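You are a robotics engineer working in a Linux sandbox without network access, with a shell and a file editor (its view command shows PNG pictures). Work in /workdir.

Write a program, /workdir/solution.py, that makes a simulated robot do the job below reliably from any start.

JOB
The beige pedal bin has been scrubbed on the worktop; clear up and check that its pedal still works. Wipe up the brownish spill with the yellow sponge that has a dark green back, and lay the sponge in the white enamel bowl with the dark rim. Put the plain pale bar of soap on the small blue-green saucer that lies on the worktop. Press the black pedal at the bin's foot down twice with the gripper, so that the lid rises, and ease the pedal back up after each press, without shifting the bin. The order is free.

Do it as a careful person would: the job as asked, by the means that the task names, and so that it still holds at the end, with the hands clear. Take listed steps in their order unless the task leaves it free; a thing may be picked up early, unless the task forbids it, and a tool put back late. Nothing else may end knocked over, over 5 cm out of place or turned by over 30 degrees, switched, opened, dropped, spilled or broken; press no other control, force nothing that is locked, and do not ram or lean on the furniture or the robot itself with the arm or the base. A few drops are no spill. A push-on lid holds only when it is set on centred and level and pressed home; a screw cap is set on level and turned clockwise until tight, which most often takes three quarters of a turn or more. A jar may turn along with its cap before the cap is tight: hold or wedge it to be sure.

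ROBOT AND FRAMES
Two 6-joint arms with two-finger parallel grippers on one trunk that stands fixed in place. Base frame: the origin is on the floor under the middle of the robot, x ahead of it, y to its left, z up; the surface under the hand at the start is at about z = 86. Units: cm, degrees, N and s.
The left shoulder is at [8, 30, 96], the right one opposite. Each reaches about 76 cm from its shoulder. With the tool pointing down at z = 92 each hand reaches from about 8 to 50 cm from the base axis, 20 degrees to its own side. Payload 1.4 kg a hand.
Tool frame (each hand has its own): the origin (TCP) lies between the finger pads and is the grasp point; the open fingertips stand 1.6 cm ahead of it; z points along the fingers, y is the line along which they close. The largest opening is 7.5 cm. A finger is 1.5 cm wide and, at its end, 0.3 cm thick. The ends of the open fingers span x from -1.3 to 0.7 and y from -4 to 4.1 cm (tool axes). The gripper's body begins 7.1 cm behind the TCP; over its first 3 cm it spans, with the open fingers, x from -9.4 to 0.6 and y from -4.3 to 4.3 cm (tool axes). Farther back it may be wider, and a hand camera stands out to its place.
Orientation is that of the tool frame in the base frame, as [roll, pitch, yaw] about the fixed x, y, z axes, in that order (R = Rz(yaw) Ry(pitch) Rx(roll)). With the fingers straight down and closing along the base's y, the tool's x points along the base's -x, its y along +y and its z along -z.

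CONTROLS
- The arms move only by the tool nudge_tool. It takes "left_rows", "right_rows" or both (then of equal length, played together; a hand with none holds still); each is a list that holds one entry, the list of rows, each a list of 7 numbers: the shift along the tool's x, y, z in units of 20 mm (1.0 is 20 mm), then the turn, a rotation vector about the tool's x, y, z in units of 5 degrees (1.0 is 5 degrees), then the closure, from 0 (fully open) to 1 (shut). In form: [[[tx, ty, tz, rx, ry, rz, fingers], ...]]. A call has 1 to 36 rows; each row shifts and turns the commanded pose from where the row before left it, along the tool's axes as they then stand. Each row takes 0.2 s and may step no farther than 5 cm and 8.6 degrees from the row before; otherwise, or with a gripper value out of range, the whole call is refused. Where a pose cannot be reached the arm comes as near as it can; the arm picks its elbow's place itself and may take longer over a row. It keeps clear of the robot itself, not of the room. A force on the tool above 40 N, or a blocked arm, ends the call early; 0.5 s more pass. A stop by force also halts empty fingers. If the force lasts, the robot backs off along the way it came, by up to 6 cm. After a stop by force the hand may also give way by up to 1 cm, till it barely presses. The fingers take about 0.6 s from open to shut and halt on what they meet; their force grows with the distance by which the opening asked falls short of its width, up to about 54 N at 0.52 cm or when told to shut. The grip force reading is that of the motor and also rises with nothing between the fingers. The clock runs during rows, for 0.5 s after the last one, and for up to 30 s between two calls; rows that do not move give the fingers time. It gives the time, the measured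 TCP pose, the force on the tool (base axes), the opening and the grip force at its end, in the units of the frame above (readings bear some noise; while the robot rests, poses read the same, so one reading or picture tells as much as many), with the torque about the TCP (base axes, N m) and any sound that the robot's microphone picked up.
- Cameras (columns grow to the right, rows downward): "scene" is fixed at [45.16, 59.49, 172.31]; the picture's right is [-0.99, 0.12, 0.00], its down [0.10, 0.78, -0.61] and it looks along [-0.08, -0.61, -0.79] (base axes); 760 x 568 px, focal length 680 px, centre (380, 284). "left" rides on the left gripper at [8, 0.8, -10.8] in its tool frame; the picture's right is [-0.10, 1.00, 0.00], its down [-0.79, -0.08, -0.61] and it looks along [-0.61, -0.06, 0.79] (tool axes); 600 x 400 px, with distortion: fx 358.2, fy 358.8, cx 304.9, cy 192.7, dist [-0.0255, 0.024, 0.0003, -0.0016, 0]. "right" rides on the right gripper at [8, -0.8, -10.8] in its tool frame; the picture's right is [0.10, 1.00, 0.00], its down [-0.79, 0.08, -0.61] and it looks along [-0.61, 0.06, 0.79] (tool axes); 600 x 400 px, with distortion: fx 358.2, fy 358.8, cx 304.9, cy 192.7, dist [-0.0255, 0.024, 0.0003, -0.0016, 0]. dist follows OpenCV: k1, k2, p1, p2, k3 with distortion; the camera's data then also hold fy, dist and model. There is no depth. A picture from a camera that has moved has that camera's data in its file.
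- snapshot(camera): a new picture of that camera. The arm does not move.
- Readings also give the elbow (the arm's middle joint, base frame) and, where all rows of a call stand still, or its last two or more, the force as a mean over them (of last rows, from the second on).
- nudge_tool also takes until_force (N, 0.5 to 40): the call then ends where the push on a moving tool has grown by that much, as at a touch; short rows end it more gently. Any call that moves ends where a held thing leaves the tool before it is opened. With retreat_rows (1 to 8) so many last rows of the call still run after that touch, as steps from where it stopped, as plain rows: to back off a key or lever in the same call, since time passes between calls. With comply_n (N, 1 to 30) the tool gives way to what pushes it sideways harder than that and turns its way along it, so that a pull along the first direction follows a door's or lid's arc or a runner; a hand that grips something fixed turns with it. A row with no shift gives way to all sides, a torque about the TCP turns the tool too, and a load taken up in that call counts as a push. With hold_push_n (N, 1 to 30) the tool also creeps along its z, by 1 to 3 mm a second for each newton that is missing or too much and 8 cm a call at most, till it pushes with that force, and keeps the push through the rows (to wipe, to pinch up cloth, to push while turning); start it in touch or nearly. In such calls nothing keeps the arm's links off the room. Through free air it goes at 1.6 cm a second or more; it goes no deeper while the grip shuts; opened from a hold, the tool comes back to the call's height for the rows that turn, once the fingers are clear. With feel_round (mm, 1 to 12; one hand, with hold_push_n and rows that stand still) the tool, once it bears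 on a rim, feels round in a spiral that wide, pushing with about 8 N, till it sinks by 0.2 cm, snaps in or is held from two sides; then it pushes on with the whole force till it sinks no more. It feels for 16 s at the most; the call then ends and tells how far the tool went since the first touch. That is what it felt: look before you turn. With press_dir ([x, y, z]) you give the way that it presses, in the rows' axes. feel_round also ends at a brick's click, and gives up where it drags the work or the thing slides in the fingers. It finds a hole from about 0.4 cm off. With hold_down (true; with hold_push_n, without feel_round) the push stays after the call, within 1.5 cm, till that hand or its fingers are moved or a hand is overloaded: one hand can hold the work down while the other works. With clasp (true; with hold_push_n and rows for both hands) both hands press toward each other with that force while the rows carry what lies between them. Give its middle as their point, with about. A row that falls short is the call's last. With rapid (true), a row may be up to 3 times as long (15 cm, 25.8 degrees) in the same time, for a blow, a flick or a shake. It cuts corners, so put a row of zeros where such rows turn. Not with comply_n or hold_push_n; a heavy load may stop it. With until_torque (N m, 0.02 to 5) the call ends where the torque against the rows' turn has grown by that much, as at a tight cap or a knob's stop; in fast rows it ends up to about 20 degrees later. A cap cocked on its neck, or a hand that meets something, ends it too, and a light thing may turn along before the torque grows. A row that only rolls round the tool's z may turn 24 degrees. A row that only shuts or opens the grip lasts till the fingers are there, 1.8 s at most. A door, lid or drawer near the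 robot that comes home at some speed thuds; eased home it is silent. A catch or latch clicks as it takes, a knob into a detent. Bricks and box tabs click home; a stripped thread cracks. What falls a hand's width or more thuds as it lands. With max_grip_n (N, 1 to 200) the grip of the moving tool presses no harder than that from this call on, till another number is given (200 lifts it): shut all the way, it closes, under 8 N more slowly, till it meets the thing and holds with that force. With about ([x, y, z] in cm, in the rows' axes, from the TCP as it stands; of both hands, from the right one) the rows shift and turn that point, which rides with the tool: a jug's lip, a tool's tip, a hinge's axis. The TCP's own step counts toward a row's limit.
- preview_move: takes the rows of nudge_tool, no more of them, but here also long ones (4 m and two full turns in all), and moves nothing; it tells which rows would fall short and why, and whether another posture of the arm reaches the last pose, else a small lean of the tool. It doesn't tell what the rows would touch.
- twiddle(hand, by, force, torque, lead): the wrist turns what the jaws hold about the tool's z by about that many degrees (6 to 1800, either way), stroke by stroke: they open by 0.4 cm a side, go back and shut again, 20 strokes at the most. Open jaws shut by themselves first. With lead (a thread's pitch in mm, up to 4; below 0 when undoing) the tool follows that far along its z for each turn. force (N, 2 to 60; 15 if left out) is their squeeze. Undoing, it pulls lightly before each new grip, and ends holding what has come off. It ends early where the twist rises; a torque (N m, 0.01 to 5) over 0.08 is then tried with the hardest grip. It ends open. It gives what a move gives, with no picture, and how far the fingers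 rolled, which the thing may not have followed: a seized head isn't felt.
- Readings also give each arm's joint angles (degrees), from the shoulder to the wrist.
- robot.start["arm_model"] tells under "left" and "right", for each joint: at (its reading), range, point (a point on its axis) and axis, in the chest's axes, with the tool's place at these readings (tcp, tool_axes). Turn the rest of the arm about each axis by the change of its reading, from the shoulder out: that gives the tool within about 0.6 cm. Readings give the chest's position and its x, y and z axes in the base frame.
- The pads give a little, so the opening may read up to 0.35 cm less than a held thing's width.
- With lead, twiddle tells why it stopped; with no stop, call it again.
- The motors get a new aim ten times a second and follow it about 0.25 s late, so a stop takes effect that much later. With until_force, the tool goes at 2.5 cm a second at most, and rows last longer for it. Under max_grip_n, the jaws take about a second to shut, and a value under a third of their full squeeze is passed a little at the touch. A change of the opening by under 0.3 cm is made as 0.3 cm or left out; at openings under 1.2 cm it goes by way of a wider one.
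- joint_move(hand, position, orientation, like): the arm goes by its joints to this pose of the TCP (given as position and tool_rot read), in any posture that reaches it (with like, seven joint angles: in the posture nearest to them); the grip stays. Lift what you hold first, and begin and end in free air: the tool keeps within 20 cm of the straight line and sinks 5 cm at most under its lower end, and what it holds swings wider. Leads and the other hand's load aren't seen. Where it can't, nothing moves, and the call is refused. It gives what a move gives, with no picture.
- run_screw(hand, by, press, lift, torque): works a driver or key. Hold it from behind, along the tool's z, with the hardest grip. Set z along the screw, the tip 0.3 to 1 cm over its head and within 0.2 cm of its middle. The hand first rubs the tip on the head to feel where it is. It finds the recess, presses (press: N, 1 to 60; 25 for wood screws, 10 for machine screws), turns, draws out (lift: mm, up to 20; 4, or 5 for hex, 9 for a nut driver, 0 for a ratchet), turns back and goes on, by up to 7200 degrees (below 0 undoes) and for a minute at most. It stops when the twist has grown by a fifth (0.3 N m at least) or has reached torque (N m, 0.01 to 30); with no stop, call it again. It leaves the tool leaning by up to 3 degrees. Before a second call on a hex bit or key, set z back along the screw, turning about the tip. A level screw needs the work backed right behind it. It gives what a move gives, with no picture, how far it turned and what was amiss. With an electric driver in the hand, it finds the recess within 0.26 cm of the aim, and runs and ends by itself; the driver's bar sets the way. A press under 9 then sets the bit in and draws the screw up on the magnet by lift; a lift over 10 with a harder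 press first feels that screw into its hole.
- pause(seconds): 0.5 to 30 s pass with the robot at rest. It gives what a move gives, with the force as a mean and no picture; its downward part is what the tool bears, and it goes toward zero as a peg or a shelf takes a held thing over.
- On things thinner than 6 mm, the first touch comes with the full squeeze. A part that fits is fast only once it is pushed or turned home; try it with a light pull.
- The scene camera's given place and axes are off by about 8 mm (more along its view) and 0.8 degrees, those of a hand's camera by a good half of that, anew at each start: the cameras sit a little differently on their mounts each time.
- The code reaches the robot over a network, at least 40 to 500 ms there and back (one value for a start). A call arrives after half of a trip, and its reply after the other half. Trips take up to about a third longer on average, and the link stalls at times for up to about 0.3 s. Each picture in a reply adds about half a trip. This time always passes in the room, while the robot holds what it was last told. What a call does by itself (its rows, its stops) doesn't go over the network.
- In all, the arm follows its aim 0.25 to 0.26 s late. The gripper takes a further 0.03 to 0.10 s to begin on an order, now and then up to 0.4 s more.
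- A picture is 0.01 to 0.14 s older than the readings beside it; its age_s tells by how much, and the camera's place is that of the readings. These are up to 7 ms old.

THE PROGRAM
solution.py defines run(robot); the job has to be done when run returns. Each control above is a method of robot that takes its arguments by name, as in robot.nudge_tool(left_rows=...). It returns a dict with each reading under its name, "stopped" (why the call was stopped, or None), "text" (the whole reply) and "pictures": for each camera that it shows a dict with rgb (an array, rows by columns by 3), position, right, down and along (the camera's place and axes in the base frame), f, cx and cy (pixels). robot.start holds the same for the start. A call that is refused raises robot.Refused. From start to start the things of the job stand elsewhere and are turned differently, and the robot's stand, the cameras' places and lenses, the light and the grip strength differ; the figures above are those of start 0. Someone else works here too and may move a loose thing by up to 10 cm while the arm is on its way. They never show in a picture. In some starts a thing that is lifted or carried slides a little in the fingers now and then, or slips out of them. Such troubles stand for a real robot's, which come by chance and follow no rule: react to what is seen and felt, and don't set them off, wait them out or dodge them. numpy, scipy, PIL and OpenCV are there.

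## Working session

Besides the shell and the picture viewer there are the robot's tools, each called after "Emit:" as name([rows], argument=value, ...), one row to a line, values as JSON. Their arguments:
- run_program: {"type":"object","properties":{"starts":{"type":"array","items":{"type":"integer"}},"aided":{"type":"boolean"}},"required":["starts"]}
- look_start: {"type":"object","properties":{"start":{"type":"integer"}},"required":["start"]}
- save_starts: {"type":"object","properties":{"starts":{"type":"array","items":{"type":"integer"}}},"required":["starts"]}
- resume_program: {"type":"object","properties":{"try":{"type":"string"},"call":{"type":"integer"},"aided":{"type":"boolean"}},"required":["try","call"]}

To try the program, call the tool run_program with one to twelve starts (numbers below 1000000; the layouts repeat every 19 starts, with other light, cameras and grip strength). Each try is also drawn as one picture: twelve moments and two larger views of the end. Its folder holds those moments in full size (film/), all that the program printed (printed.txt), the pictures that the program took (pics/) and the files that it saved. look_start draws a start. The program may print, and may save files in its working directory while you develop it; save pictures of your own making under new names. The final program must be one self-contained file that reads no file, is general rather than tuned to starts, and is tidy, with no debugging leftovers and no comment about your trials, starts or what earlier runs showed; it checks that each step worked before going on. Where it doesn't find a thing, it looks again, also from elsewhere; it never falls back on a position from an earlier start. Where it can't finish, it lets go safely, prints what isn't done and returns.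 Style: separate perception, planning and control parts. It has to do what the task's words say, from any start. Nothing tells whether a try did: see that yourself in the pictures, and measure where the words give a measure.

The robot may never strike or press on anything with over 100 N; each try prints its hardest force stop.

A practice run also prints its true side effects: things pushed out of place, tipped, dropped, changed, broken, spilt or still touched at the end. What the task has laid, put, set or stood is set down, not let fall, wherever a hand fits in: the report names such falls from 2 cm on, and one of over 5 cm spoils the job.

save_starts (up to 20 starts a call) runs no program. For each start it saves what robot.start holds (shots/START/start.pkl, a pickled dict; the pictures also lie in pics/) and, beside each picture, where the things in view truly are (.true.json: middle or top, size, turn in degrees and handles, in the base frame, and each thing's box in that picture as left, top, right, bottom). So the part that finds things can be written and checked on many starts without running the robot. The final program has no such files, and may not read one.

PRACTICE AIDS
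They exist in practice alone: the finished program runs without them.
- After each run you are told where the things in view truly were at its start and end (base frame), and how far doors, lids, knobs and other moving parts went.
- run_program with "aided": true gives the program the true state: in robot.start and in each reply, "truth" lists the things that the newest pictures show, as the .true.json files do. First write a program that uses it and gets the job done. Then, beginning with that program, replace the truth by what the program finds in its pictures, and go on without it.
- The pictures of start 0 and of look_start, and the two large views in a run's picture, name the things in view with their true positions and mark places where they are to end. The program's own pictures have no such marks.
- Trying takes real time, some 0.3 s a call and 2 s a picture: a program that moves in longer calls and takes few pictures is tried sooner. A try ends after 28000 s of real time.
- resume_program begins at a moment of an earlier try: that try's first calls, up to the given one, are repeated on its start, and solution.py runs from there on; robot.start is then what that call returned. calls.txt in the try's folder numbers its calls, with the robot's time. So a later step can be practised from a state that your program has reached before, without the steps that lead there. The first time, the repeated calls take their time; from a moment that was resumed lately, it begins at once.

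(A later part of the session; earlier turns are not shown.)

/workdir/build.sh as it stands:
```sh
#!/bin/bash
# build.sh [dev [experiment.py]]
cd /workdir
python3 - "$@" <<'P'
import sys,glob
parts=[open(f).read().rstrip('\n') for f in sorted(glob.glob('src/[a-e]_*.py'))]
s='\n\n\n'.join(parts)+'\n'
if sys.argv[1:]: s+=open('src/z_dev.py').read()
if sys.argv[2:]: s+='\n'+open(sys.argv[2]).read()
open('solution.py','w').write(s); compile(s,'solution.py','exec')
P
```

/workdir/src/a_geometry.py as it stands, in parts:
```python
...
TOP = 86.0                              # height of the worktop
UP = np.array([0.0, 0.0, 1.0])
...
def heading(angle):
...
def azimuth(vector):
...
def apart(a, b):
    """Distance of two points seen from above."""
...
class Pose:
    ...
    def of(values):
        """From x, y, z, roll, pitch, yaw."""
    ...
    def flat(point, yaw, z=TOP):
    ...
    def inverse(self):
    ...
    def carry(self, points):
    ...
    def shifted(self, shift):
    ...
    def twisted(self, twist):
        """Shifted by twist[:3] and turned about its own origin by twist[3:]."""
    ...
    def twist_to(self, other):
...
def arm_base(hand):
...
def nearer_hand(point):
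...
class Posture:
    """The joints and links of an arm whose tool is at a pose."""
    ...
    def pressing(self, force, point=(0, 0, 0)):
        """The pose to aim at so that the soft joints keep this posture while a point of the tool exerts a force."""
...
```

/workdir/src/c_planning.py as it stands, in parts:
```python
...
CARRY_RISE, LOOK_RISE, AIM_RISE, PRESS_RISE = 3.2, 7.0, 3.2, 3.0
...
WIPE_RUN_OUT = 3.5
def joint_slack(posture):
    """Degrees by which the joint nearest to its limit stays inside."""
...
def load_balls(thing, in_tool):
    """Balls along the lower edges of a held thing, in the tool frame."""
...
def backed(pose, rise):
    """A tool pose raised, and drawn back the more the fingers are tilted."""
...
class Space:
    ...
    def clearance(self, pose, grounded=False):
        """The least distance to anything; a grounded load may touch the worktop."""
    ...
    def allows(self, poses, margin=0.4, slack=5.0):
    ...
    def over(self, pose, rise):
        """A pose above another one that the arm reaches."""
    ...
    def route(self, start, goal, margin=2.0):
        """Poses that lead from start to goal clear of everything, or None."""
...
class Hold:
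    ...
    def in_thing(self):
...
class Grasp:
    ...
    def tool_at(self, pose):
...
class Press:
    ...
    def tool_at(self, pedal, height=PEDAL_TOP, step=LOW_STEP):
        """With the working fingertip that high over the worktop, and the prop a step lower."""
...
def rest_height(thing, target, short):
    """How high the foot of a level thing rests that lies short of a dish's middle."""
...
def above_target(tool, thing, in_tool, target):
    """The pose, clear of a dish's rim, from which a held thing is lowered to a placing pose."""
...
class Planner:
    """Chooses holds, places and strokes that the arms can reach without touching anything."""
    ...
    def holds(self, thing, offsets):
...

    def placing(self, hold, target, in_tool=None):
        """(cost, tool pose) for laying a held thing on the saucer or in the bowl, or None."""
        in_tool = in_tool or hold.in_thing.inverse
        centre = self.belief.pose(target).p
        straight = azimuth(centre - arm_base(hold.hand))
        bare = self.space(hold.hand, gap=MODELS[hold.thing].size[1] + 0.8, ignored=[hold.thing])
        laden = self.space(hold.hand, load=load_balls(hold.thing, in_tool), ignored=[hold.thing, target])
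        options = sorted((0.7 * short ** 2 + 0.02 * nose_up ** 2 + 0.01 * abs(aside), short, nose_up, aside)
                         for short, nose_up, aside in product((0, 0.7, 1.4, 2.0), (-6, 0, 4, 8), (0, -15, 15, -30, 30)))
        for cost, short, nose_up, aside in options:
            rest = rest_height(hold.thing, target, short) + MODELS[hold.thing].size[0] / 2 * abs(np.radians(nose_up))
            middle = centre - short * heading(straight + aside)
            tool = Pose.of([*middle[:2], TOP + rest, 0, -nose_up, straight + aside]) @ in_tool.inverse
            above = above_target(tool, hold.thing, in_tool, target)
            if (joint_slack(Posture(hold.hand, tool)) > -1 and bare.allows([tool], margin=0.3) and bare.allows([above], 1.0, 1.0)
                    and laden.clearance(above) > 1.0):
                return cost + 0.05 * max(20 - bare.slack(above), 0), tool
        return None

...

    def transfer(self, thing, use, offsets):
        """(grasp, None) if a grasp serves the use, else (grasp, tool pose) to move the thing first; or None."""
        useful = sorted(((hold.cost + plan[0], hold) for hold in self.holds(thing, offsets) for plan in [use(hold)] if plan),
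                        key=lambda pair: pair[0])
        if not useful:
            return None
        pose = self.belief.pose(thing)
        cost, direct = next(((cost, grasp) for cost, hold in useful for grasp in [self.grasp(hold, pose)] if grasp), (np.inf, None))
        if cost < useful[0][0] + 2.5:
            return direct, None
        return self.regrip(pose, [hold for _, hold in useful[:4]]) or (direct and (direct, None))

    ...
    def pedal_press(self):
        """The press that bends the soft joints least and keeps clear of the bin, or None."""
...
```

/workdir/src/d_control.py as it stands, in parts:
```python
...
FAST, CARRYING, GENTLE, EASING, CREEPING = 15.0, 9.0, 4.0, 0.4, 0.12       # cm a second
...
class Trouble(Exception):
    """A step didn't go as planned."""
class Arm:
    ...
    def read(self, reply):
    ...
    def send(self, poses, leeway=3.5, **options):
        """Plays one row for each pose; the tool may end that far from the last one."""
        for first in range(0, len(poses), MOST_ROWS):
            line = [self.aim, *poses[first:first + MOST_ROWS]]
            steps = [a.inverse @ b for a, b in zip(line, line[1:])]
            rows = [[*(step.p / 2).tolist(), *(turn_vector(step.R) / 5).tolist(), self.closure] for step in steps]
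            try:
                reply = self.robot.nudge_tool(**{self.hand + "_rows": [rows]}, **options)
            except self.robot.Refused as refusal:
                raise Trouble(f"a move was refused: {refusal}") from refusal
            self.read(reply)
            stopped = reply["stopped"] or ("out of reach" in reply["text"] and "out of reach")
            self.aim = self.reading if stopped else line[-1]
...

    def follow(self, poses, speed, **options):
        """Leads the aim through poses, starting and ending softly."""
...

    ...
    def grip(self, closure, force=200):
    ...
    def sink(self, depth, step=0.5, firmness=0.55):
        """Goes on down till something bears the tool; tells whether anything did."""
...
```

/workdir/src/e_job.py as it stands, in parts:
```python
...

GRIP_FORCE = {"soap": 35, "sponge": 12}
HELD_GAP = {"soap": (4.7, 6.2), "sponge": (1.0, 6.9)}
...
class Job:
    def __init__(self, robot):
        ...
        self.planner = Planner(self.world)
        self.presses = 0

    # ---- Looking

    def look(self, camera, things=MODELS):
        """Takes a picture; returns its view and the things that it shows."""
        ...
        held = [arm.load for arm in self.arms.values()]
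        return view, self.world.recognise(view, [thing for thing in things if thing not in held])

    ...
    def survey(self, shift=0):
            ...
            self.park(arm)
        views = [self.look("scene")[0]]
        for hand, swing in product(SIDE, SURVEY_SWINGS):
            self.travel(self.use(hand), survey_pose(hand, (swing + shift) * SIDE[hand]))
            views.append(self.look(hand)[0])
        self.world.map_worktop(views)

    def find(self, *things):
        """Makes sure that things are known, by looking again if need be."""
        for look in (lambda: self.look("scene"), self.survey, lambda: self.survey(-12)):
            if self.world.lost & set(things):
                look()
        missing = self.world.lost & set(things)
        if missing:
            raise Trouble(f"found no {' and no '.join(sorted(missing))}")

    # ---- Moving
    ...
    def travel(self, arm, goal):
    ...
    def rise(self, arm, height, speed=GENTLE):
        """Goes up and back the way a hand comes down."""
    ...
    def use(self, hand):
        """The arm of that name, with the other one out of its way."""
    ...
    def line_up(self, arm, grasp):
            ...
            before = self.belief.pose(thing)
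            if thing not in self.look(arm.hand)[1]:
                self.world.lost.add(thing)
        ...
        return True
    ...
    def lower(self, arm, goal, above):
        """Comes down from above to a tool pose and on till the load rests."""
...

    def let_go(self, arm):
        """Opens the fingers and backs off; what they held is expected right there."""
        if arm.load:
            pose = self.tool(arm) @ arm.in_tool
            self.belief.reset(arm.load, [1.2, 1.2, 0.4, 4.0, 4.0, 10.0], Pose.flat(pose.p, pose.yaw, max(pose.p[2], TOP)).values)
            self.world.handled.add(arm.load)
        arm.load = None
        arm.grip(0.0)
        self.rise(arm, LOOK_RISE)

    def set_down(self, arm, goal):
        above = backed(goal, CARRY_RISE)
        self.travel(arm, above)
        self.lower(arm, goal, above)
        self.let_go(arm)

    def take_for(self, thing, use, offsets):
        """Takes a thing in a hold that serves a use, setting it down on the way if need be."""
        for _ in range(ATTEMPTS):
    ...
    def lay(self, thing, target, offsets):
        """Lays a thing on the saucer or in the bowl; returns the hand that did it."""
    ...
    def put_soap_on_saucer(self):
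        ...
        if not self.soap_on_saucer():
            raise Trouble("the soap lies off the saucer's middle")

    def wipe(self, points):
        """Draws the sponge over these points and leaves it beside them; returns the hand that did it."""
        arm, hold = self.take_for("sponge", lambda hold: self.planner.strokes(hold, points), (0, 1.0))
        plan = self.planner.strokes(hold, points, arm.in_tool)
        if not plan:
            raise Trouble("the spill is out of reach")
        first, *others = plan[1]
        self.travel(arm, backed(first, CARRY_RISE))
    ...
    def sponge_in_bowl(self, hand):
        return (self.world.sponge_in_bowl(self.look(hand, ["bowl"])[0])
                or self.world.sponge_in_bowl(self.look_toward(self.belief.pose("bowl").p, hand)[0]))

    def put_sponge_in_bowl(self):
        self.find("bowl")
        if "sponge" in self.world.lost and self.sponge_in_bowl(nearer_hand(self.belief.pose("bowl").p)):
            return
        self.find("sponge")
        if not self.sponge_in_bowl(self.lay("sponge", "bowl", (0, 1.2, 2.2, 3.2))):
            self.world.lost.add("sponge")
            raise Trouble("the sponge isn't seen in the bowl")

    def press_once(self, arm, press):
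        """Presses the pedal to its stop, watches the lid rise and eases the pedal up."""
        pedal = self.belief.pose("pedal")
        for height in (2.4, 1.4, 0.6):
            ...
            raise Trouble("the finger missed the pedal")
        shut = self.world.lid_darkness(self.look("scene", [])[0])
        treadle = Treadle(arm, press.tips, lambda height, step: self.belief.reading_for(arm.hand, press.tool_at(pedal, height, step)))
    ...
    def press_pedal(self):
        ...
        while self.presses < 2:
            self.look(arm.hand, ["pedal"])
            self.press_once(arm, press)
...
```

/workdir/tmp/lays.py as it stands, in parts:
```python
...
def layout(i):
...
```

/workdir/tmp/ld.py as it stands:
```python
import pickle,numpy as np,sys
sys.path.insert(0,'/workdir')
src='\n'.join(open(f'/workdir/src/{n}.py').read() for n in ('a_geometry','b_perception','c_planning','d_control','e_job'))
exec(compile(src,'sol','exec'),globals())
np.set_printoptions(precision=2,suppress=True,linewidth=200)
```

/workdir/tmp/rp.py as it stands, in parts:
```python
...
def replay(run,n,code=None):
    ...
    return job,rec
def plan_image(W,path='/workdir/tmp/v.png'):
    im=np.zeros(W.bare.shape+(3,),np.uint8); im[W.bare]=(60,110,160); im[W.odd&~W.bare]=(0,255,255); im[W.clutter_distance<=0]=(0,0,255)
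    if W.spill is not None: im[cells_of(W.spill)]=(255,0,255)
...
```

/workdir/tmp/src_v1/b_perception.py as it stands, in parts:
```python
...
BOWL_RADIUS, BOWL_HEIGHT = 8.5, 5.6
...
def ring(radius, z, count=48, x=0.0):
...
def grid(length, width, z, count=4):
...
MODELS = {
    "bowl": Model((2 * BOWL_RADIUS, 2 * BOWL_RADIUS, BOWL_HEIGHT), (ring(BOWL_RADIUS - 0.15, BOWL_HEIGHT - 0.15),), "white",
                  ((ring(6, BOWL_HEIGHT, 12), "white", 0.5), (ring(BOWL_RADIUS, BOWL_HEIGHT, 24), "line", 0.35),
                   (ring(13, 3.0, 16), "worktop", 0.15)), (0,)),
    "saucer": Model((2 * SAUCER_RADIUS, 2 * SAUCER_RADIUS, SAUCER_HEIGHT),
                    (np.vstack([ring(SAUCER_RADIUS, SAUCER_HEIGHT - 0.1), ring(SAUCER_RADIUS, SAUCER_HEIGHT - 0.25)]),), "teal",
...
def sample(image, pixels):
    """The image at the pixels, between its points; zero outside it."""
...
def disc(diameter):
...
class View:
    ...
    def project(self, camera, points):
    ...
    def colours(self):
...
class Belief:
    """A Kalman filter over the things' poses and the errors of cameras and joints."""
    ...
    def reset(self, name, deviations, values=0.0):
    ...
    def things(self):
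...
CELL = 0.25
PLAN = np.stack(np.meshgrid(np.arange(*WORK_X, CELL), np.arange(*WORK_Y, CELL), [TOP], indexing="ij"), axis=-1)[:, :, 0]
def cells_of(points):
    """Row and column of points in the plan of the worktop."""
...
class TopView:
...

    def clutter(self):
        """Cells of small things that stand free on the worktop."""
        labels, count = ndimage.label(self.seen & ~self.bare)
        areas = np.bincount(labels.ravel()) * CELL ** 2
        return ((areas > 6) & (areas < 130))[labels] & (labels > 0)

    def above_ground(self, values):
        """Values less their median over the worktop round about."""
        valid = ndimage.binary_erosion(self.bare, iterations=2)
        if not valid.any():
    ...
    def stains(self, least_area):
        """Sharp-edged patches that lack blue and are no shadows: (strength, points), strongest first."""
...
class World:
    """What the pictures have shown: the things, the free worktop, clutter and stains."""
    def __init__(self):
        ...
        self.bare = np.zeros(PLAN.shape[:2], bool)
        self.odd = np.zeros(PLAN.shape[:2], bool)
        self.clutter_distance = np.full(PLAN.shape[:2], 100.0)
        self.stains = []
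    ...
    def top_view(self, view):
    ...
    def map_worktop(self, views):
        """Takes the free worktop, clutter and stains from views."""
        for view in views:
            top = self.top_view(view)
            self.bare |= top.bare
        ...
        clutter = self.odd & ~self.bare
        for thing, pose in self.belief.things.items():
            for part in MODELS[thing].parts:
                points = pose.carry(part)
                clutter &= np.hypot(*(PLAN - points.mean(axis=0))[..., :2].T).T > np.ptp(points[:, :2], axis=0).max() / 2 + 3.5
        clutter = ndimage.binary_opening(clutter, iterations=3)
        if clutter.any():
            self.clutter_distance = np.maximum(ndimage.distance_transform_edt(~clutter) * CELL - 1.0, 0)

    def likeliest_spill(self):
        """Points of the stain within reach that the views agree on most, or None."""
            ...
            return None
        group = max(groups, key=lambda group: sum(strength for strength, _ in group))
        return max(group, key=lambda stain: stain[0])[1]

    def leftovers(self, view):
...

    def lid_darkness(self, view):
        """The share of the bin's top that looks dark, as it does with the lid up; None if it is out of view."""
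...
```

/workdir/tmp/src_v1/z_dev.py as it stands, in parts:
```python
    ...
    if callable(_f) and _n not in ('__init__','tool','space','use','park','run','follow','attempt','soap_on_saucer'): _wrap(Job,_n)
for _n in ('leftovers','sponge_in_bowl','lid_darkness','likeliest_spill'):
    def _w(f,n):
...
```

```bash
cd /workdir && cat > tmp/ed.py <<'P'
def sub(path, old, new, count=1):
    s=open(path).read(); assert s.count(old)>=1, (path, old); open(path,'w').write(s.replace(old,new,count))
def between(path, a, b, new):
    s=open(path).read(); i=s.index(a); j=s.index(b,i) if b else len(s); open(path,'w').write(s[:i]+new+s[j:])
g='/workdir/src/a_geometry.py'; b='/workdir/src/b_perception.py'; c='/workdir/src/c_planning.py'; d='/workdir/src/d_control.py'; e='/workdir/src/e_job.py'; z='/workdir/src/z_dev.py'
P
python3 - <<'P'
exec(open('/workdir/tmp/ed.py').read())
between(b,'    def clutter(self):','    def above_ground','''    def clutter(self):
        """Cells round small things that the bare worktop surrounds."""
        labels, count = ndimage.label(ndimage.binary_opening(self.seen & ~self.bare))
        rims = (ndimage.grey_dilation(labels, size=7) * (labels == 0)).ravel()
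        surrounded = np.bincount(rims, self.bare.ravel(), count + 1) > 0.7 * np.bincount(rims, minlength=count + 1)
        areas = np.bincount(labels.ravel()) * CELL ** 2
        return cv2.dilate((((areas > 2.5) & (areas < 130) & surrounded)[labels] & (labels > 0)).astype(np.uint8), disc(17)) > 0

''')
sub(b,'''        self.odd = np.zeros(PLAN.shape[:2], bool)
''','')
between(b,'        for view in views:\n            top = self.top_view(view)','        for thing, pose in self.belief.things.items():\n            for part in MODELS','''        tops = [self.top_view(view) for view in views]
        self.stains = [stain for top in tops for stain in top.stains(least_area=10)]
        self.bare = sum(top.bare for top in tops) > np.maximum(sum(top.seen for top in tops) / 2, 1)
        clutter = sum(top.clutter() for top in tops) >= 2
''')
sub(b,'''        clutter = ndimage.binary_opening(clutter, iterations=3)
        if clutter.any():
            self.clutter_distance = np.maximum(ndimage.distance_transform_edt(~clutter) * CELL - 1.0, 0)
''','''        if clutter.any():
            self.clutter_distance = np.maximum(ndimage.distance_transform_edt(~clutter) * CELL - 0.5, 0)
''')
sub(b,'''    def lid_darkness(self''','''    def sponge_hangs_on(self, view, in_tool):
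        """Whether a hand's view still shows the sponge where the fingers held it."""
        length, width, height = MODELS["sponge"].size
        pixels = view.project(view.mount, in_tool.carry(grid(length - 2, width - 2, height, 6)))
        seen = sample(view.open, pixels) > 0.99
        return seen.sum() > 8 and sample(view.colours["sponge"], pixels[seen]).mean() > 0.8

    def lid_darkness(self''')

between(c,'    def placing(self','    def transfer(self','''    def placing(self, hold, target, ease=0.0):
        """(cost, pose of the held thing) for laying it on the saucer or in the bowl, or None; ease narrows the margins."""
        thing, centre = hold.thing, self.belief.pose(target).p
        straight = azimuth(centre - arm_base(hold.hand))
        bare = self.space(hold.hand, gap=MODELS[thing].size[1] + 0.8, ignored=[thing])
        laden = self.space(hold.hand, load=load_balls(thing, hold.in_thing.inverse), ignored=[thing, target])
        options = []
        for short, nose_up, aside in product((0, 0.7, 1.4, 2.0), (-6, 0, 4, 8), (0, -15, 15, -30, 30)):
            rest = rest_height(thing, target, short) + MODELS[thing].size[0] / 2 * abs(np.radians(nose_up))
            pose = Pose.of([*(centre - short * heading(straight + aside))[:2], TOP + rest, 0, -nose_up, straight + aside])
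            slack = joint_slack(Posture(hold.hand, pose @ hold.in_thing))
            if slack > -1 - 8 * ease:
                options.append((0.7 * short ** 2 + 0.02 * nose_up ** 2 + 0.01 * abs(aside) + 0.15 * max(20 - slack, 0), pose))
        for cost, pose in sorted(options, key=lambda option: option[0]):
            tool = pose @ hold.in_thing
            above = above_target(tool, thing, hold.in_thing.inverse, target)
            if (bare.clearance(tool) >= 0.3 - ease and bare.allows([above], 1.0 - ease, 1.0 - 8 * ease)
                    and laden.clearance(above) > 1.0 - ease):
                return cost, pose
        return None

    def strokes(self, hold, spill, ease=0.0):
        """(cost, poses of the sponge) that draw its face over all of a spill and back, or None; ease narrows the margins."""
        space = self.space(hold.hand, gap=6.0, load=load_balls("sponge", hold.in_thing.inverse), ignored=["sponge"])
        straight = azimuth(spill.mean(axis=0) - arm_base(hold.hand))
        for run_out, aside in product((WIPE_RUN_OUT, WIPE_RUN_OUT - 1.5), (0, -15, 15, -30, 30, -50, 50)):
            frame = Pose.flat(spill.mean(axis=0), straight + aside)
            local = frame.inverse.carry(spill)
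            low, high = local.min(axis=0), local.max(axis=0)
            spread = max((high[0] - low[0]) / 2 - 3.0, 0.7)
            near, far = (low[0] + high[0]) / 2 - spread, (low[0] + high[0]) / 2 + spread
            right, left = low[1] - run_out, high[1] + run_out
            poses = [frame @ Pose.flat(corner, 0, 0) for corner in ((near, right), (near, left), (far, left), (far, right))]
            tools = [pose @ hold.in_thing for pose in poses]
            between = [a.twisted(a.twist_to(b) / 2) for a, b in zip(tools, tools[1:] + tools[:1])]
            lifted = [tool.shifted(0.4 * UP) for tool in tools + between]
            if space.allows(lifted + [backed(tools[0], CARRY_RISE)], margin=0.8 - ease, slack=8.0 - 8 * ease):
                return 0.01 * abs(aside) + WIPE_RUN_OUT - run_out + 0.08 * max(25 - min(map(space.slack, tools)), 0), poses
        return None

''')
sub(c,'''        useful = sorted(((hold.cost + plan[0], hold) for hold in self.holds(thing, offsets) for plan in [use(hold)] if plan),
                        key=lambda pair: pair[0])
''','''        useful = sorted(((hold.cost + plan[0], hold) for hold in self.holds(thing, offsets) for plan in [use(hold)] if plan),
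                        key=lambda pair: pair[0])
''')

between(d,'            stopped = reply["stopped"] or','    def follow(self','''            missed = np.linalg.norm(self.reading.twist_to(poses[-1]) * [1, 1, 1, 0.3, 0.3, 0.3])
            if reply["stopped"] or "out of reach" in reply["text"]:
                self.aim = self.reading
                if reply["stopped"] or missed > 3.0:
                    raise Trouble(f"the {self.hand} arm was stopped: {reply['stopped'] or 'out of reach'}")
                return
            self.aim = line[-1]
        if missed > leeway:
            self.aim = Posture(self.hand, self.reading).pressing(-self.force)
            raise Trouble(f"the {self.hand} arm didn't get where it was sent")

''')

sub(e,'"sponge": 12}','"sponge": 6}')
sub(e,'''        self.presses = 0
''','''        self.sought = set(MODELS)       # things that pictures are searched for
        self.presses = 0
''')
sub(e,'def look(self, camera, things=MODELS):','def look(self, camera):')
sub(e,'[thing for thing in things if thing not in held]','[thing for thing in MODELS if thing in self.sought and thing not in held]')
sub(e,'self.look("scene", [])[0]','self.look("scene")[0]',2)
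sub(e,'self.look(hand, ["bowl"])[0]','self.look(hand)[0]')
sub(e,'self.look(arm.hand, ["pedal"])','self.look(arm.hand)')
between(e,'    def let_go(self','    def set_down(self','''    def let_go(self, arm):
        """Opens the fingers and backs off; what they held is expected right there."""
        thing, down = arm.load, self.tool(arm)
        if thing:
            pose = down @ arm.in_tool
            self.belief.reset(thing, [1.2, 1.2, 0.4, 4.0, 4.0, 10.0], Pose.flat(pose.p, pose.yaw, max(pose.p[2], TOP)).values)
            self.world.handled.add(thing)
        arm.load = None
        arm.grip(0.0)
        self.rise(arm, LOOK_RISE)
        for _ in range(3):
            if thing != "sponge" or not self.world.sponge_hangs_on(self.look(arm.hand)[0], arm.in_tool):
                break
            self.follow(arm, [down], GENTLE)
            arm.sink(1.5)
            self.rise(arm, LOOK_RISE, FAST)

''')
between(e,'        self.look("scene")\n        for _ in range(3):','        self.let_go(arm)\n        return arm.hand','''        self.look("scene")
        for _ in range(3):
            before = self.belief.pose(target)
            plan = self.planner.placing(hold, target) or self.planner.placing(hold, target, ease=0.5)
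            if not plan:
                raise Trouble(f"the {target} is out of reach")
            goal = plan[1] @ arm.in_tool.inverse
            above = above_target(goal, thing, arm.in_tool, target)
            self.travel(arm, above)
            self.look("scene")
            shift = (self.belief.pose(target).p - before.p) * [1, 1, 0]
            if np.linalg.norm(shift) < 1.0:
                break
        self.lower(arm, goal.shifted(shift), above.shifted(shift))
''')
sub(e,'''        plan = self.planner.strokes(hold, points, arm.in_tool)
''','''        plan = self.planner.strokes(hold, points) or self.planner.strokes(hold, points, ease=0.5)
''')
sub(e,'first, *others = plan[1]','first, *others = (pose @ arm.in_tool.inverse for pose in plan[1])')
sub(e,'''            raise Trouble("the soap lies off the saucer's middle")
''','''            raise Trouble("the soap lies off the saucer's middle")
        self.sought.remove("soap")
''')
between(e,'    def put_sponge_in_bowl','    def press_once','''    def put_sponge_in_bowl(self):
        self.find("bowl")
        bowl = self.belief.pose("bowl").p
        maybe_there = "sponge" in self.world.lost or apart(self.belief.pose("sponge").p, bowl) < BOWL_RADIUS
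        if not (maybe_there and self.sponge_in_bowl(nearer_hand(bowl))):
            self.find("sponge")
            if not self.sponge_in_bowl(self.lay("sponge", "bowl", (0, 1.2, 2.2, 3.2))):
                self.world.lost.add("sponge")
                raise Trouble("the sponge isn't seen in the bowl")
        self.sought.remove("sponge")

''')
sub(z,"('leftovers','sponge_in_bowl',","('leftovers','sponge_in_bowl','sponge_hangs_on',")
sub('/workdir/tmp/rp.py',"im[W.odd&~W.bare]=(0,255,255); ","")
P
cat > tmp/t_cl.py <<'P'
exec(open('/workdir/tmp/rp.py').read())
ims=[]; orig=World.map_worktop
def mw(self,views): orig(self,views); raise Stop
World.map_worktop=mw
for run in sys.argv[1:]:
    job,rec=replay(run,40); W=job.world; W.spill=W.likeliest_spill(); plan_image(W); im=cv2.imread('/workdir/tmp/v.png')
    for t in rec[0][2].get('truth',[]):
        if t['name']=='garlic':
            r,c=cells_of(np.array(t['centre'])); cv2.circle(im,(int(1.5*(559-c)),int(1.5*(271-r))),13,(255,255,255))
    ims.append(cv2.resize(im,(560,272)))
while len(ims)%2: ims.append(ims[0]*0)
cv2.imwrite('/workdir/tmp/v.png',np.vstack([np.hstack(ims[i:i+2]) for i in range(0,len(ims),2)]))
P
OMP_NUM_THREADS=1 python3 tmp/t_cl.py 028_start2 028_start3 028_start4 028_start6 025_start0 025_start14; cat tmp/t_plan.py
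```

```text
import sys; exec(open('tmp/t_det.py').read().split("if __name__")[0]); exec(open('src/c_planning.py').read())
def layout(i):
    T={}
    for s in (i,i+19):
        for c in ('scene','left','right'):
            try: T.update(truth(json.load(open(f'shots/{s}/pics/000_{c}.true.json'))['things']))
            except Exception as e: pass
    T['pedal']=Pose.flat(T['pedal'].p,0)
    B=Belief()
    for n in T: B.reset(n,Belief.LYING,T[n].values)
    return T,B
def hs(h): return f'{h.hand[0]}{h.tilt}/{h.offset}'
if __name__=='__main__':
  for i in (map(int,sys.argv[1:]) if sys.argv[1:] else range(19)):
    T,B=layout(i); c=T['pedal'].p+[-5,-37,0]; spill=ring(4.8,0)+c
    P=Planner(B,[(T['pedal'].p+[0,-70,0],3.0)]); o=f'{i:2d} '; t0=time.time()
    def spots(thing):
        S=[np.array([x,y,TOP]) for x in np.arange(T['pedal'].p[0]-13,66,3) for y in np.arange(-40,40,3)]
        return [s for s in S if all(apart(s,p.p)>MODELS[n].size[0]/2+8 for n,p in B.things.items() if n!=thing) and (thing=='sponge' or apart(s,c)>11) and apart(s,T['pedal'].p+[15,0,0])>21]
    def do(thing,use,offs):
        global o
        for k in range(3):
            r=P.transfer(thing,use,offs,spots(thing))
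            if not r: o+='NONE '; return
            h,tool,down=r; o+=hs(h)
            if down is None: o+=f'(c{use(h)[0]:.1f}) '; return h,tool
            q=down@h.in_thing.inverse; o+=f'>[{q.p[0]:.0f},{q.p[1]:.0f}] '; B.reset(thing,Belief.LYING,q.values)
    o+='soap '; r=do('soap',lambda h:P.placing(h,'saucer'),(0,1.2,2.2,2.8))
    if r:
        h,tool=r; it=h.in_thing.inverse; pl=P.placing(h,'saucer')[1]
        rt=P.space(h.hand,gap=5.5,load=load_balls('soap',it),ignored=['soap']).route(backed(tool,CARRY_RISE),above_target(pl,it,'saucer'))
        o+='rt '+(f'{len(rt)} z{max(p.p[2] for p in rt):.0f} ' if rt else 'NOROUTE ')
    B.reset('soap',Belief.LYING,T['saucer'].shifted([0,0,.7]).values)
    o+='| wipe '; r=do('sponge',lambda h:P.strokes(h,spill),(0,1.0))
    if r: B.reset('sponge',Belief.LYING,(P.strokes(r[0],spill)[1][0]@r[0].in_thing.inverse).values)
    o+='| bowl '; r=do('sponge',lambda h:P.placing(h,'bowl'),(0,1.2,2.2,3.2))
    if r:
        h,tool=r; it=h.in_thing.inverse; pl=P.placing(h,'bowl')[1]
        rt=P.space(h.hand,gap=5.5,load=load_balls('sponge',it),ignored=['sponge']).route(backed(tool,CARRY_RISE),above_target(pl,it,'bowl'))
        o+='rt '+(f'{len(rt)} z{max(p.p[2] for p in rt):.0f} ' if rt else 'NOROUTE ')
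    B.reset('sponge',Belief.LYING,T['bowl'].shifted([0,0,1.4]).values)
    r=P.pedal_press(); o+='| pedal '+(f'{r[0][0]} tilt {np.degrees(np.arccos(-r[1].R[2,2])):.0f} b {azimuth(r[1].R[:,2]):.0f}' if r else 'NONE')
    print(o,'%.1fs'%(time.time()-t0),flush=True)
```

View /workdir/tmp/v.png

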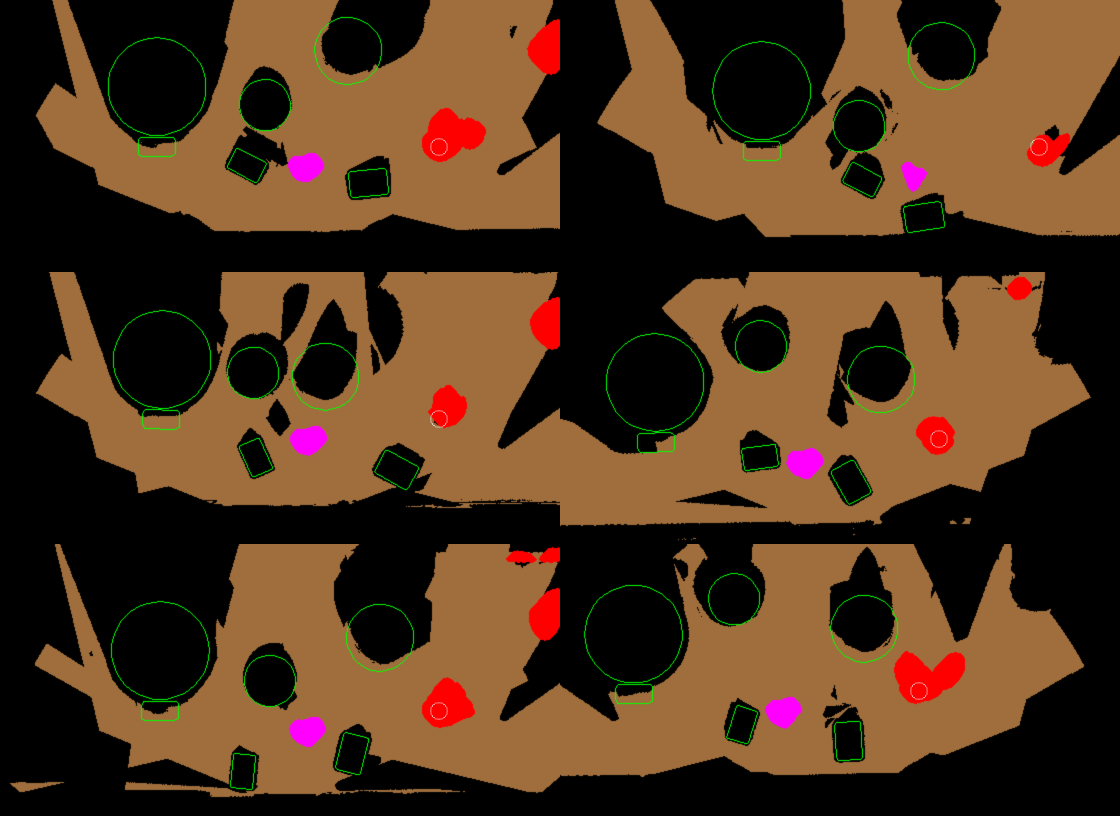

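```bash
cd /workdir && python3 - <<'P'
exec(open('/workdir/tmp/ed.py').read())
sub(b,'''        clutter = sum(top.clutter() for top in tops) >= 2
''','''        votes = sum(top.clutter() for top in tops)
        clutter = votes > np.maximum(0.6 * ndimage.maximum_filter(votes, 81), 1)
''')
P
cat > tmp/t_st.py <<'P'
exec(open('/workdir/tmp/rp.py').read())
orig=World.map_worktop
def mw(self,views): orig(self,views); raise Stop
World.map_worktop=mw
for run in sys.argv[1:]:
    job,rec=replay(run,40); W=job.world; sp=W.likeliest_spill()
    print(run,sp.mean(0)[:2]-W.belief.pose('pedal').p[:2],[('%.1f'%s,int(len(p)*CELL**2),(p.mean(0)-sp.mean(0))[:2].round(1).tolist()) for s,p in W.stains if apart(p.mean(0),sp.mean(0))<8], 'others',[('%.1f'%s,p.mean(0)[:2].round().tolist()) for s,p in W.stains if apart(p.mean(0),sp.mean(0))>=8 and p[0,0]<70])
P
OMP_NUM_THREADS=1 python3 tmp/t_st.py 028_start2 028_start3 028_start4 028_start6 025_start0 025_start14 010_start17 &
cat > tmp/t_plan.py <<'P'
exec(open('/workdir/tmp/lays.py').read())
def hs(h): return f'{h.hand[0]}{h.tilt}/{h.offset}'
def world(i,rng=None):
    T,W=layout(i); ped=T['pedal'].p
    W.spill=ring(4.6,0)+ped+[-5,-37.5,0]
    W.clutter_distance=np.maximum(np.hypot(*(PLAN-ped-[1,-70,0])[...,:2].T).T-3.5,0)
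    W.bare=(PLAN[...,0]>ped[0]-20)&(np.hypot(*(PLAN-ped-[15,0,0])[...,:2].T).T>17)
    return T,W
def plan_all(T,W):
    P=Planner(W); B=W.belief; o=['']
    def do(thing,use,offs):
        for k in range(3):
            r=P.transfer(thing,use,offs)
            if not r: o[0]+='NONE '; return
            g,down=r; h=g.hold; o[0]+=hs(h)
            if down is None: o[0]+=f'(c{use(h)[0]:.1f}) '; return h,g.tool_at(B.pose(thing))
            q=down@h.in_thing.inverse; o[0]+=f'>[{q.p[0]:.0f},{q.p[1]:.0f}] '; B.reset(thing,Belief.LYING,q.values)
    def lay(thing,target,offs):
        r=do(thing,lambda h:P.placing(h,target),offs)
        if r:
            h,tool=r; it=h.in_thing.inverse; q=P.placing(h,target)[1]; pl=q@h.in_thing
            S=P.space(h.hand,gap=5.5,load=load_balls(thing,it),ignored=[thing]); rt=S.route(S.over(tool,CARRY_RISE),above_target(pl,thing,it,target))
            o[0]+='s%.1f st%.1f '%(apart(q.p,B.pose(target).p),Posture(h.hand,pl).stretch)+(f'z{max(p.p[2] for p in rt):.0f} ' if rt else 'NOROUTE ')
        B.reset(thing,Belief.LYING,B.pose(target).shifted([0,0,.9]).values)
    o[0]+='soap '; lay('soap','saucer',(0,1.2,2.2,2.8))
    o[0]+='| wipe '; r=do('sponge',lambda h:P.strokes(h,W.spill),(0,1.0))
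    if r: B.reset('sponge',Belief.LYING,P.strokes(r[0],W.spill)[1][0].values)
    o[0]+='| bowl '; lay('sponge','bowl',(0,1.2,2.2,3.2))
    r=P.pedal_press(); o[0]+='| pedal '+(f'{r.hand[0]} {r.bearing} {r.lean}' if r else 'NONE')
    return o[0]
if __name__=='__main__':
  for i in (map(int,sys.argv[1:]) if sys.argv[1:] else range(19)):
    t0=time.process_time(); print(i,plan_all(*world(i)),'%.1fs'%(time.process_time()-t0),flush=True)
P
OMP_NUM_THREADS=1 python3 tmp/t_plan.py > tmp/o.txt; wait; cat tmp/o.txt
```

```text
028_start2 [ -5.09 -37.26] [('1.7', 48, [0.0, 0.0]), ('1.0', 33, [-0.2, -0.7]), ('0.8', 36, [-0.2, 0.2]), ('1.1', 31, [-0.6, -0.3])] others [('0.5', [41.0, -23.0]), ('0.6', [61.0, 11.0]), ('0.4', [46.0, 10.0]), ('0.7', [41.0, -23.0]), ('0.6', [41.0, -25.0]), ('0.5', [69.0, -16.0])]
028_start3 [ -6.26 -37.94] [('1.0', 40, [0.9, 0.5]), ('0.7', 37, [1.3, -0.9]), ('0.9', 38, [1.3, 0.3]), ('0.8', 26, [0.2, 0.8]), ('1.4', 29, [0.0, 0.0])] others [('0.4', [52.0, -1.0]), ('0.5', [42.0, -5.0]), ('1.0', [68.0, -21.0]), ('1.2', [67.0, -24.0])]
028_start4 [ -5.15 -36.81] [('1.4', 50, [0.0, 0.0]), ('0.5', 34, [-0.8, 1.2]), ('0.9', 38, [-0.7, 0.8]), ('0.6', 25, [-1.0, 0.5])] others [('0.8', [37.0, -27.0]), ('1.6', [52.0, 21.0])]
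028_start6 [ -5.09 -37.26] [('1.2', 49, [0.5, -0.1]), ('1.3', 51, [0.0, 0.0]), ('1.2', 49, [0.2, 0.1]), ('1.0', 37, [0.6, -0.4]), ('0.9', 34, [0.3, -0.1])] others [('0.6', [33.0, -7.0]), ('0.7', [52.0, 36.0]), ('0.7', [48.0, 41.0]), ('1.4', [58.0, 27.0]), ('1.0', [61.0, 16.0]), ('0.8', [33.0, -7.0])]
025_start0 [ -5.1  -36.91] [('1.2', 49, [0.0, 0.0]), ('0.5', 26, [-3.7, -6.1]), ('0.9', 43, [-0.1, 0.5]), ('0.3', 17, [-4.7, -5.7]), ('0.9', 41, [-0.2, 0.8]), ('0.4', 21, [-4.5, -5.5]), ('0.9', 25, [-1.6, 0.2]), ('1.1', 39, [-0.6, 0.0])] others [('0.7', [36.0, 14.0]), ('1.4', [51.0, 20.0]), ('0.8', [36.0, 14.0]), ('0.5', [71.0, 46.0]), ('0.5', [66.0, -17.0])]
025_start14 [ -4.43 -37.32] [('1.3', 50, [0.0, 0.0]), ('1.2', 51, [-0.2, -1.1]), ('1.2', 54, [0.2, -0.4]), ('1.0', 36, [0.2, 0.3]), ('0.6', 31, [0.3, -0.2])] others [('0.5', [38.0, -9.0]), ('1.0', [57.0, 41.0]), ('0.6', [42.0, 22.0]), ('1.1', [61.0, 30.0]), ('0.9', [67.0, 22.0]), ('0.4', [38.0, -7.0]), ('0.4', [62.0, -5.0])]
010_start17 [ -4.84 -37.19] [('1.4', 49, [0.0, 0.0]), ('1.2', 46, [-1.1, -0.4]), ('1.0', 42, [-0.5, 0.0]), ('1.1', 29, [-0.3, -0.4])] others [('0.5', [59.0, 6.0]), ('0.9', [47.0, 20.0]), ('0.5', [46.0, 0.0]), ('0.5', [61.0, -24.0]), ('0.8', [60.0, -26.0])]
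0 soap l35/0(c0.0) s0.0 st48.8 z93 | wipe r20/0(c0.0) | bowl r45/0(c0.0) s0.0 st48.5 z98 | pedal l 0 -24 2.6s
1 soap l40/0(c0.0) s0.0 st49.8 z93 | wipe r20/0(c0.0) | bowl r49/0(c0.7) s0.7 st49.8 z96 | pedal l 0 -24 2.1s
2 soap r49/1.2(c0.3) s0.0 st49.6 z93 | wipe r20/0(c0.0) | bowl r52/2.2(c4.4) s2.0 st50.3 z96 | pedal l 0 -24 2.1s
3 soap r40/0(c0.0) s0.0 st49.1 z93 | wipe r20/0(c0.0) | bowl r52/1.2(c3.9) s1.4 st50.8 z96 | pedal l -15 24 2.0s
4 soap l45/0(c0.3) s0.0 st49.4 z93 | wipe r28/0(c0.1) | bowl r45/0(c0.0) s0.0 st48.8 z98 | pedal l 0 -24 2.3s
5 soap l45/0(c0.0) s0.0 st48.6 z93 | wipe r20/0(c0.0) | bowl r45/0(c0.3) s0.0 st50.3 z98 | pedal l 0 24 2.2s
6 soap l49/1.2(c0.4) s0.0 st50.1 z93 | wipe l20/0(c0.0) | bowl r40/0(c0.0) s0.0 st49.9 z98 | pedal l 15 -24 2.2s
7 soap l45/0(c0.3) s0.0 st49.9 z93 | wipe r20/0(c0.0) | bowl r49/1.2(c0.7) s0.7 st49.9 z96 | pedal l 0 -24 2.2s
8 soap r45/0(c0.7) s0.7 st50.0 z93 | wipe r10/0(c0.0) | bowl r45/0(c0.3) s0.0 st49.5 z98 | pedal l -15 24 2.1s
9 soap l35/0(c0.0) s0.0 st48.5 z93 | wipe r20/0(c0.0) | bowl r45/0(c0.0) s0.0 st49.8 z98 | pedal l 0 -24 2.1s
10 soap l49/1.2(c0.6) s0.0 st50.3 z93 | wipe r20/0(c0.0) | bowl r45/0(c0.0) s0.0 st49.6 z98 | pedal l 0 -24 2.1s
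11 soap r52/1.2(c1.6) s0.7 st50.0 z93 | wipe r20/0(c0.0) | bowl r49/0(c0.3) s0.0 st50.0 z96 | pedal l -15 24 2.0s
12 soap l45/0(c0.3) s0.0 st49.8 z93 | wipe r20/0(c0.0) | bowl r40/0(c0.0) s0.0 st48.1 z98 | pedal l 0 -24 2.1s
13 soap l40/0(c0.0) s0.0 st48.3 z93 | wipe r20/0(c0.0) | bowl r49/1.2(c0.3) s0.0 st49.6 z96 | pedal l 0 -24 2.3s
14 soap l52/1.2(c2.1) s0.7 st50.4 z93 | wipe l20/0(c0.0) | bowl r49/1.2(c0.3) s0.0 st49.5 z96 | pedal l 30 -24 2.1s
15 soap l49/1.2(c0.3) s0.0 st49.9 z93 | wipe r20/0(c0.0) | bowl r45/0(c0.0) s0.0 st48.4 z98 | pedal l 0 -24 2.1s
16 soap l35/0(c0.0) s0.0 st48.9 z93 | wipe r20/0(c0.0) | bowl r49/1.2(c0.7) s0.7 st49.9 z96 | pedal l 0 -24 2.4s
17 soap l49/0(c0.3) s0.0 st49.3 z93 | wipe r20/0(c0.0) | bowl r45/0(c0.0) s0.0 st49.4 z98 | pedal l 0 -24 2.1s
18 soap l40/0(c0.0) s0.0 st49.6 z93 | wipe r20/0(c0.0) | bowl r45/0(c0.7) s0.7 st50.1 z96 | pedal l 0 -24 2.5s
```

```bash
cd /workdir && python3 - <<'P'
exec(open('/workdir/tmp/ed.py').read())
sub(b,'''        group = max(groups, key=lambda group: sum(strength for strength, _ in group))
        return max(group, key=lambda stain: stain[0])[1]
''','''        votes = np.zeros(PLAN.shape[:2], int)
        group = sorted(max(groups, key=lambda group: sum(strength for strength, _ in group)), key=lambda stain: -stain[0])
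        for _, points in group + group[:1]:
            votes[cells_of(points)] += 1
        return PLAN[votes >= 2]
''')
P
./build.sh dev
```

```text
(no output)
```

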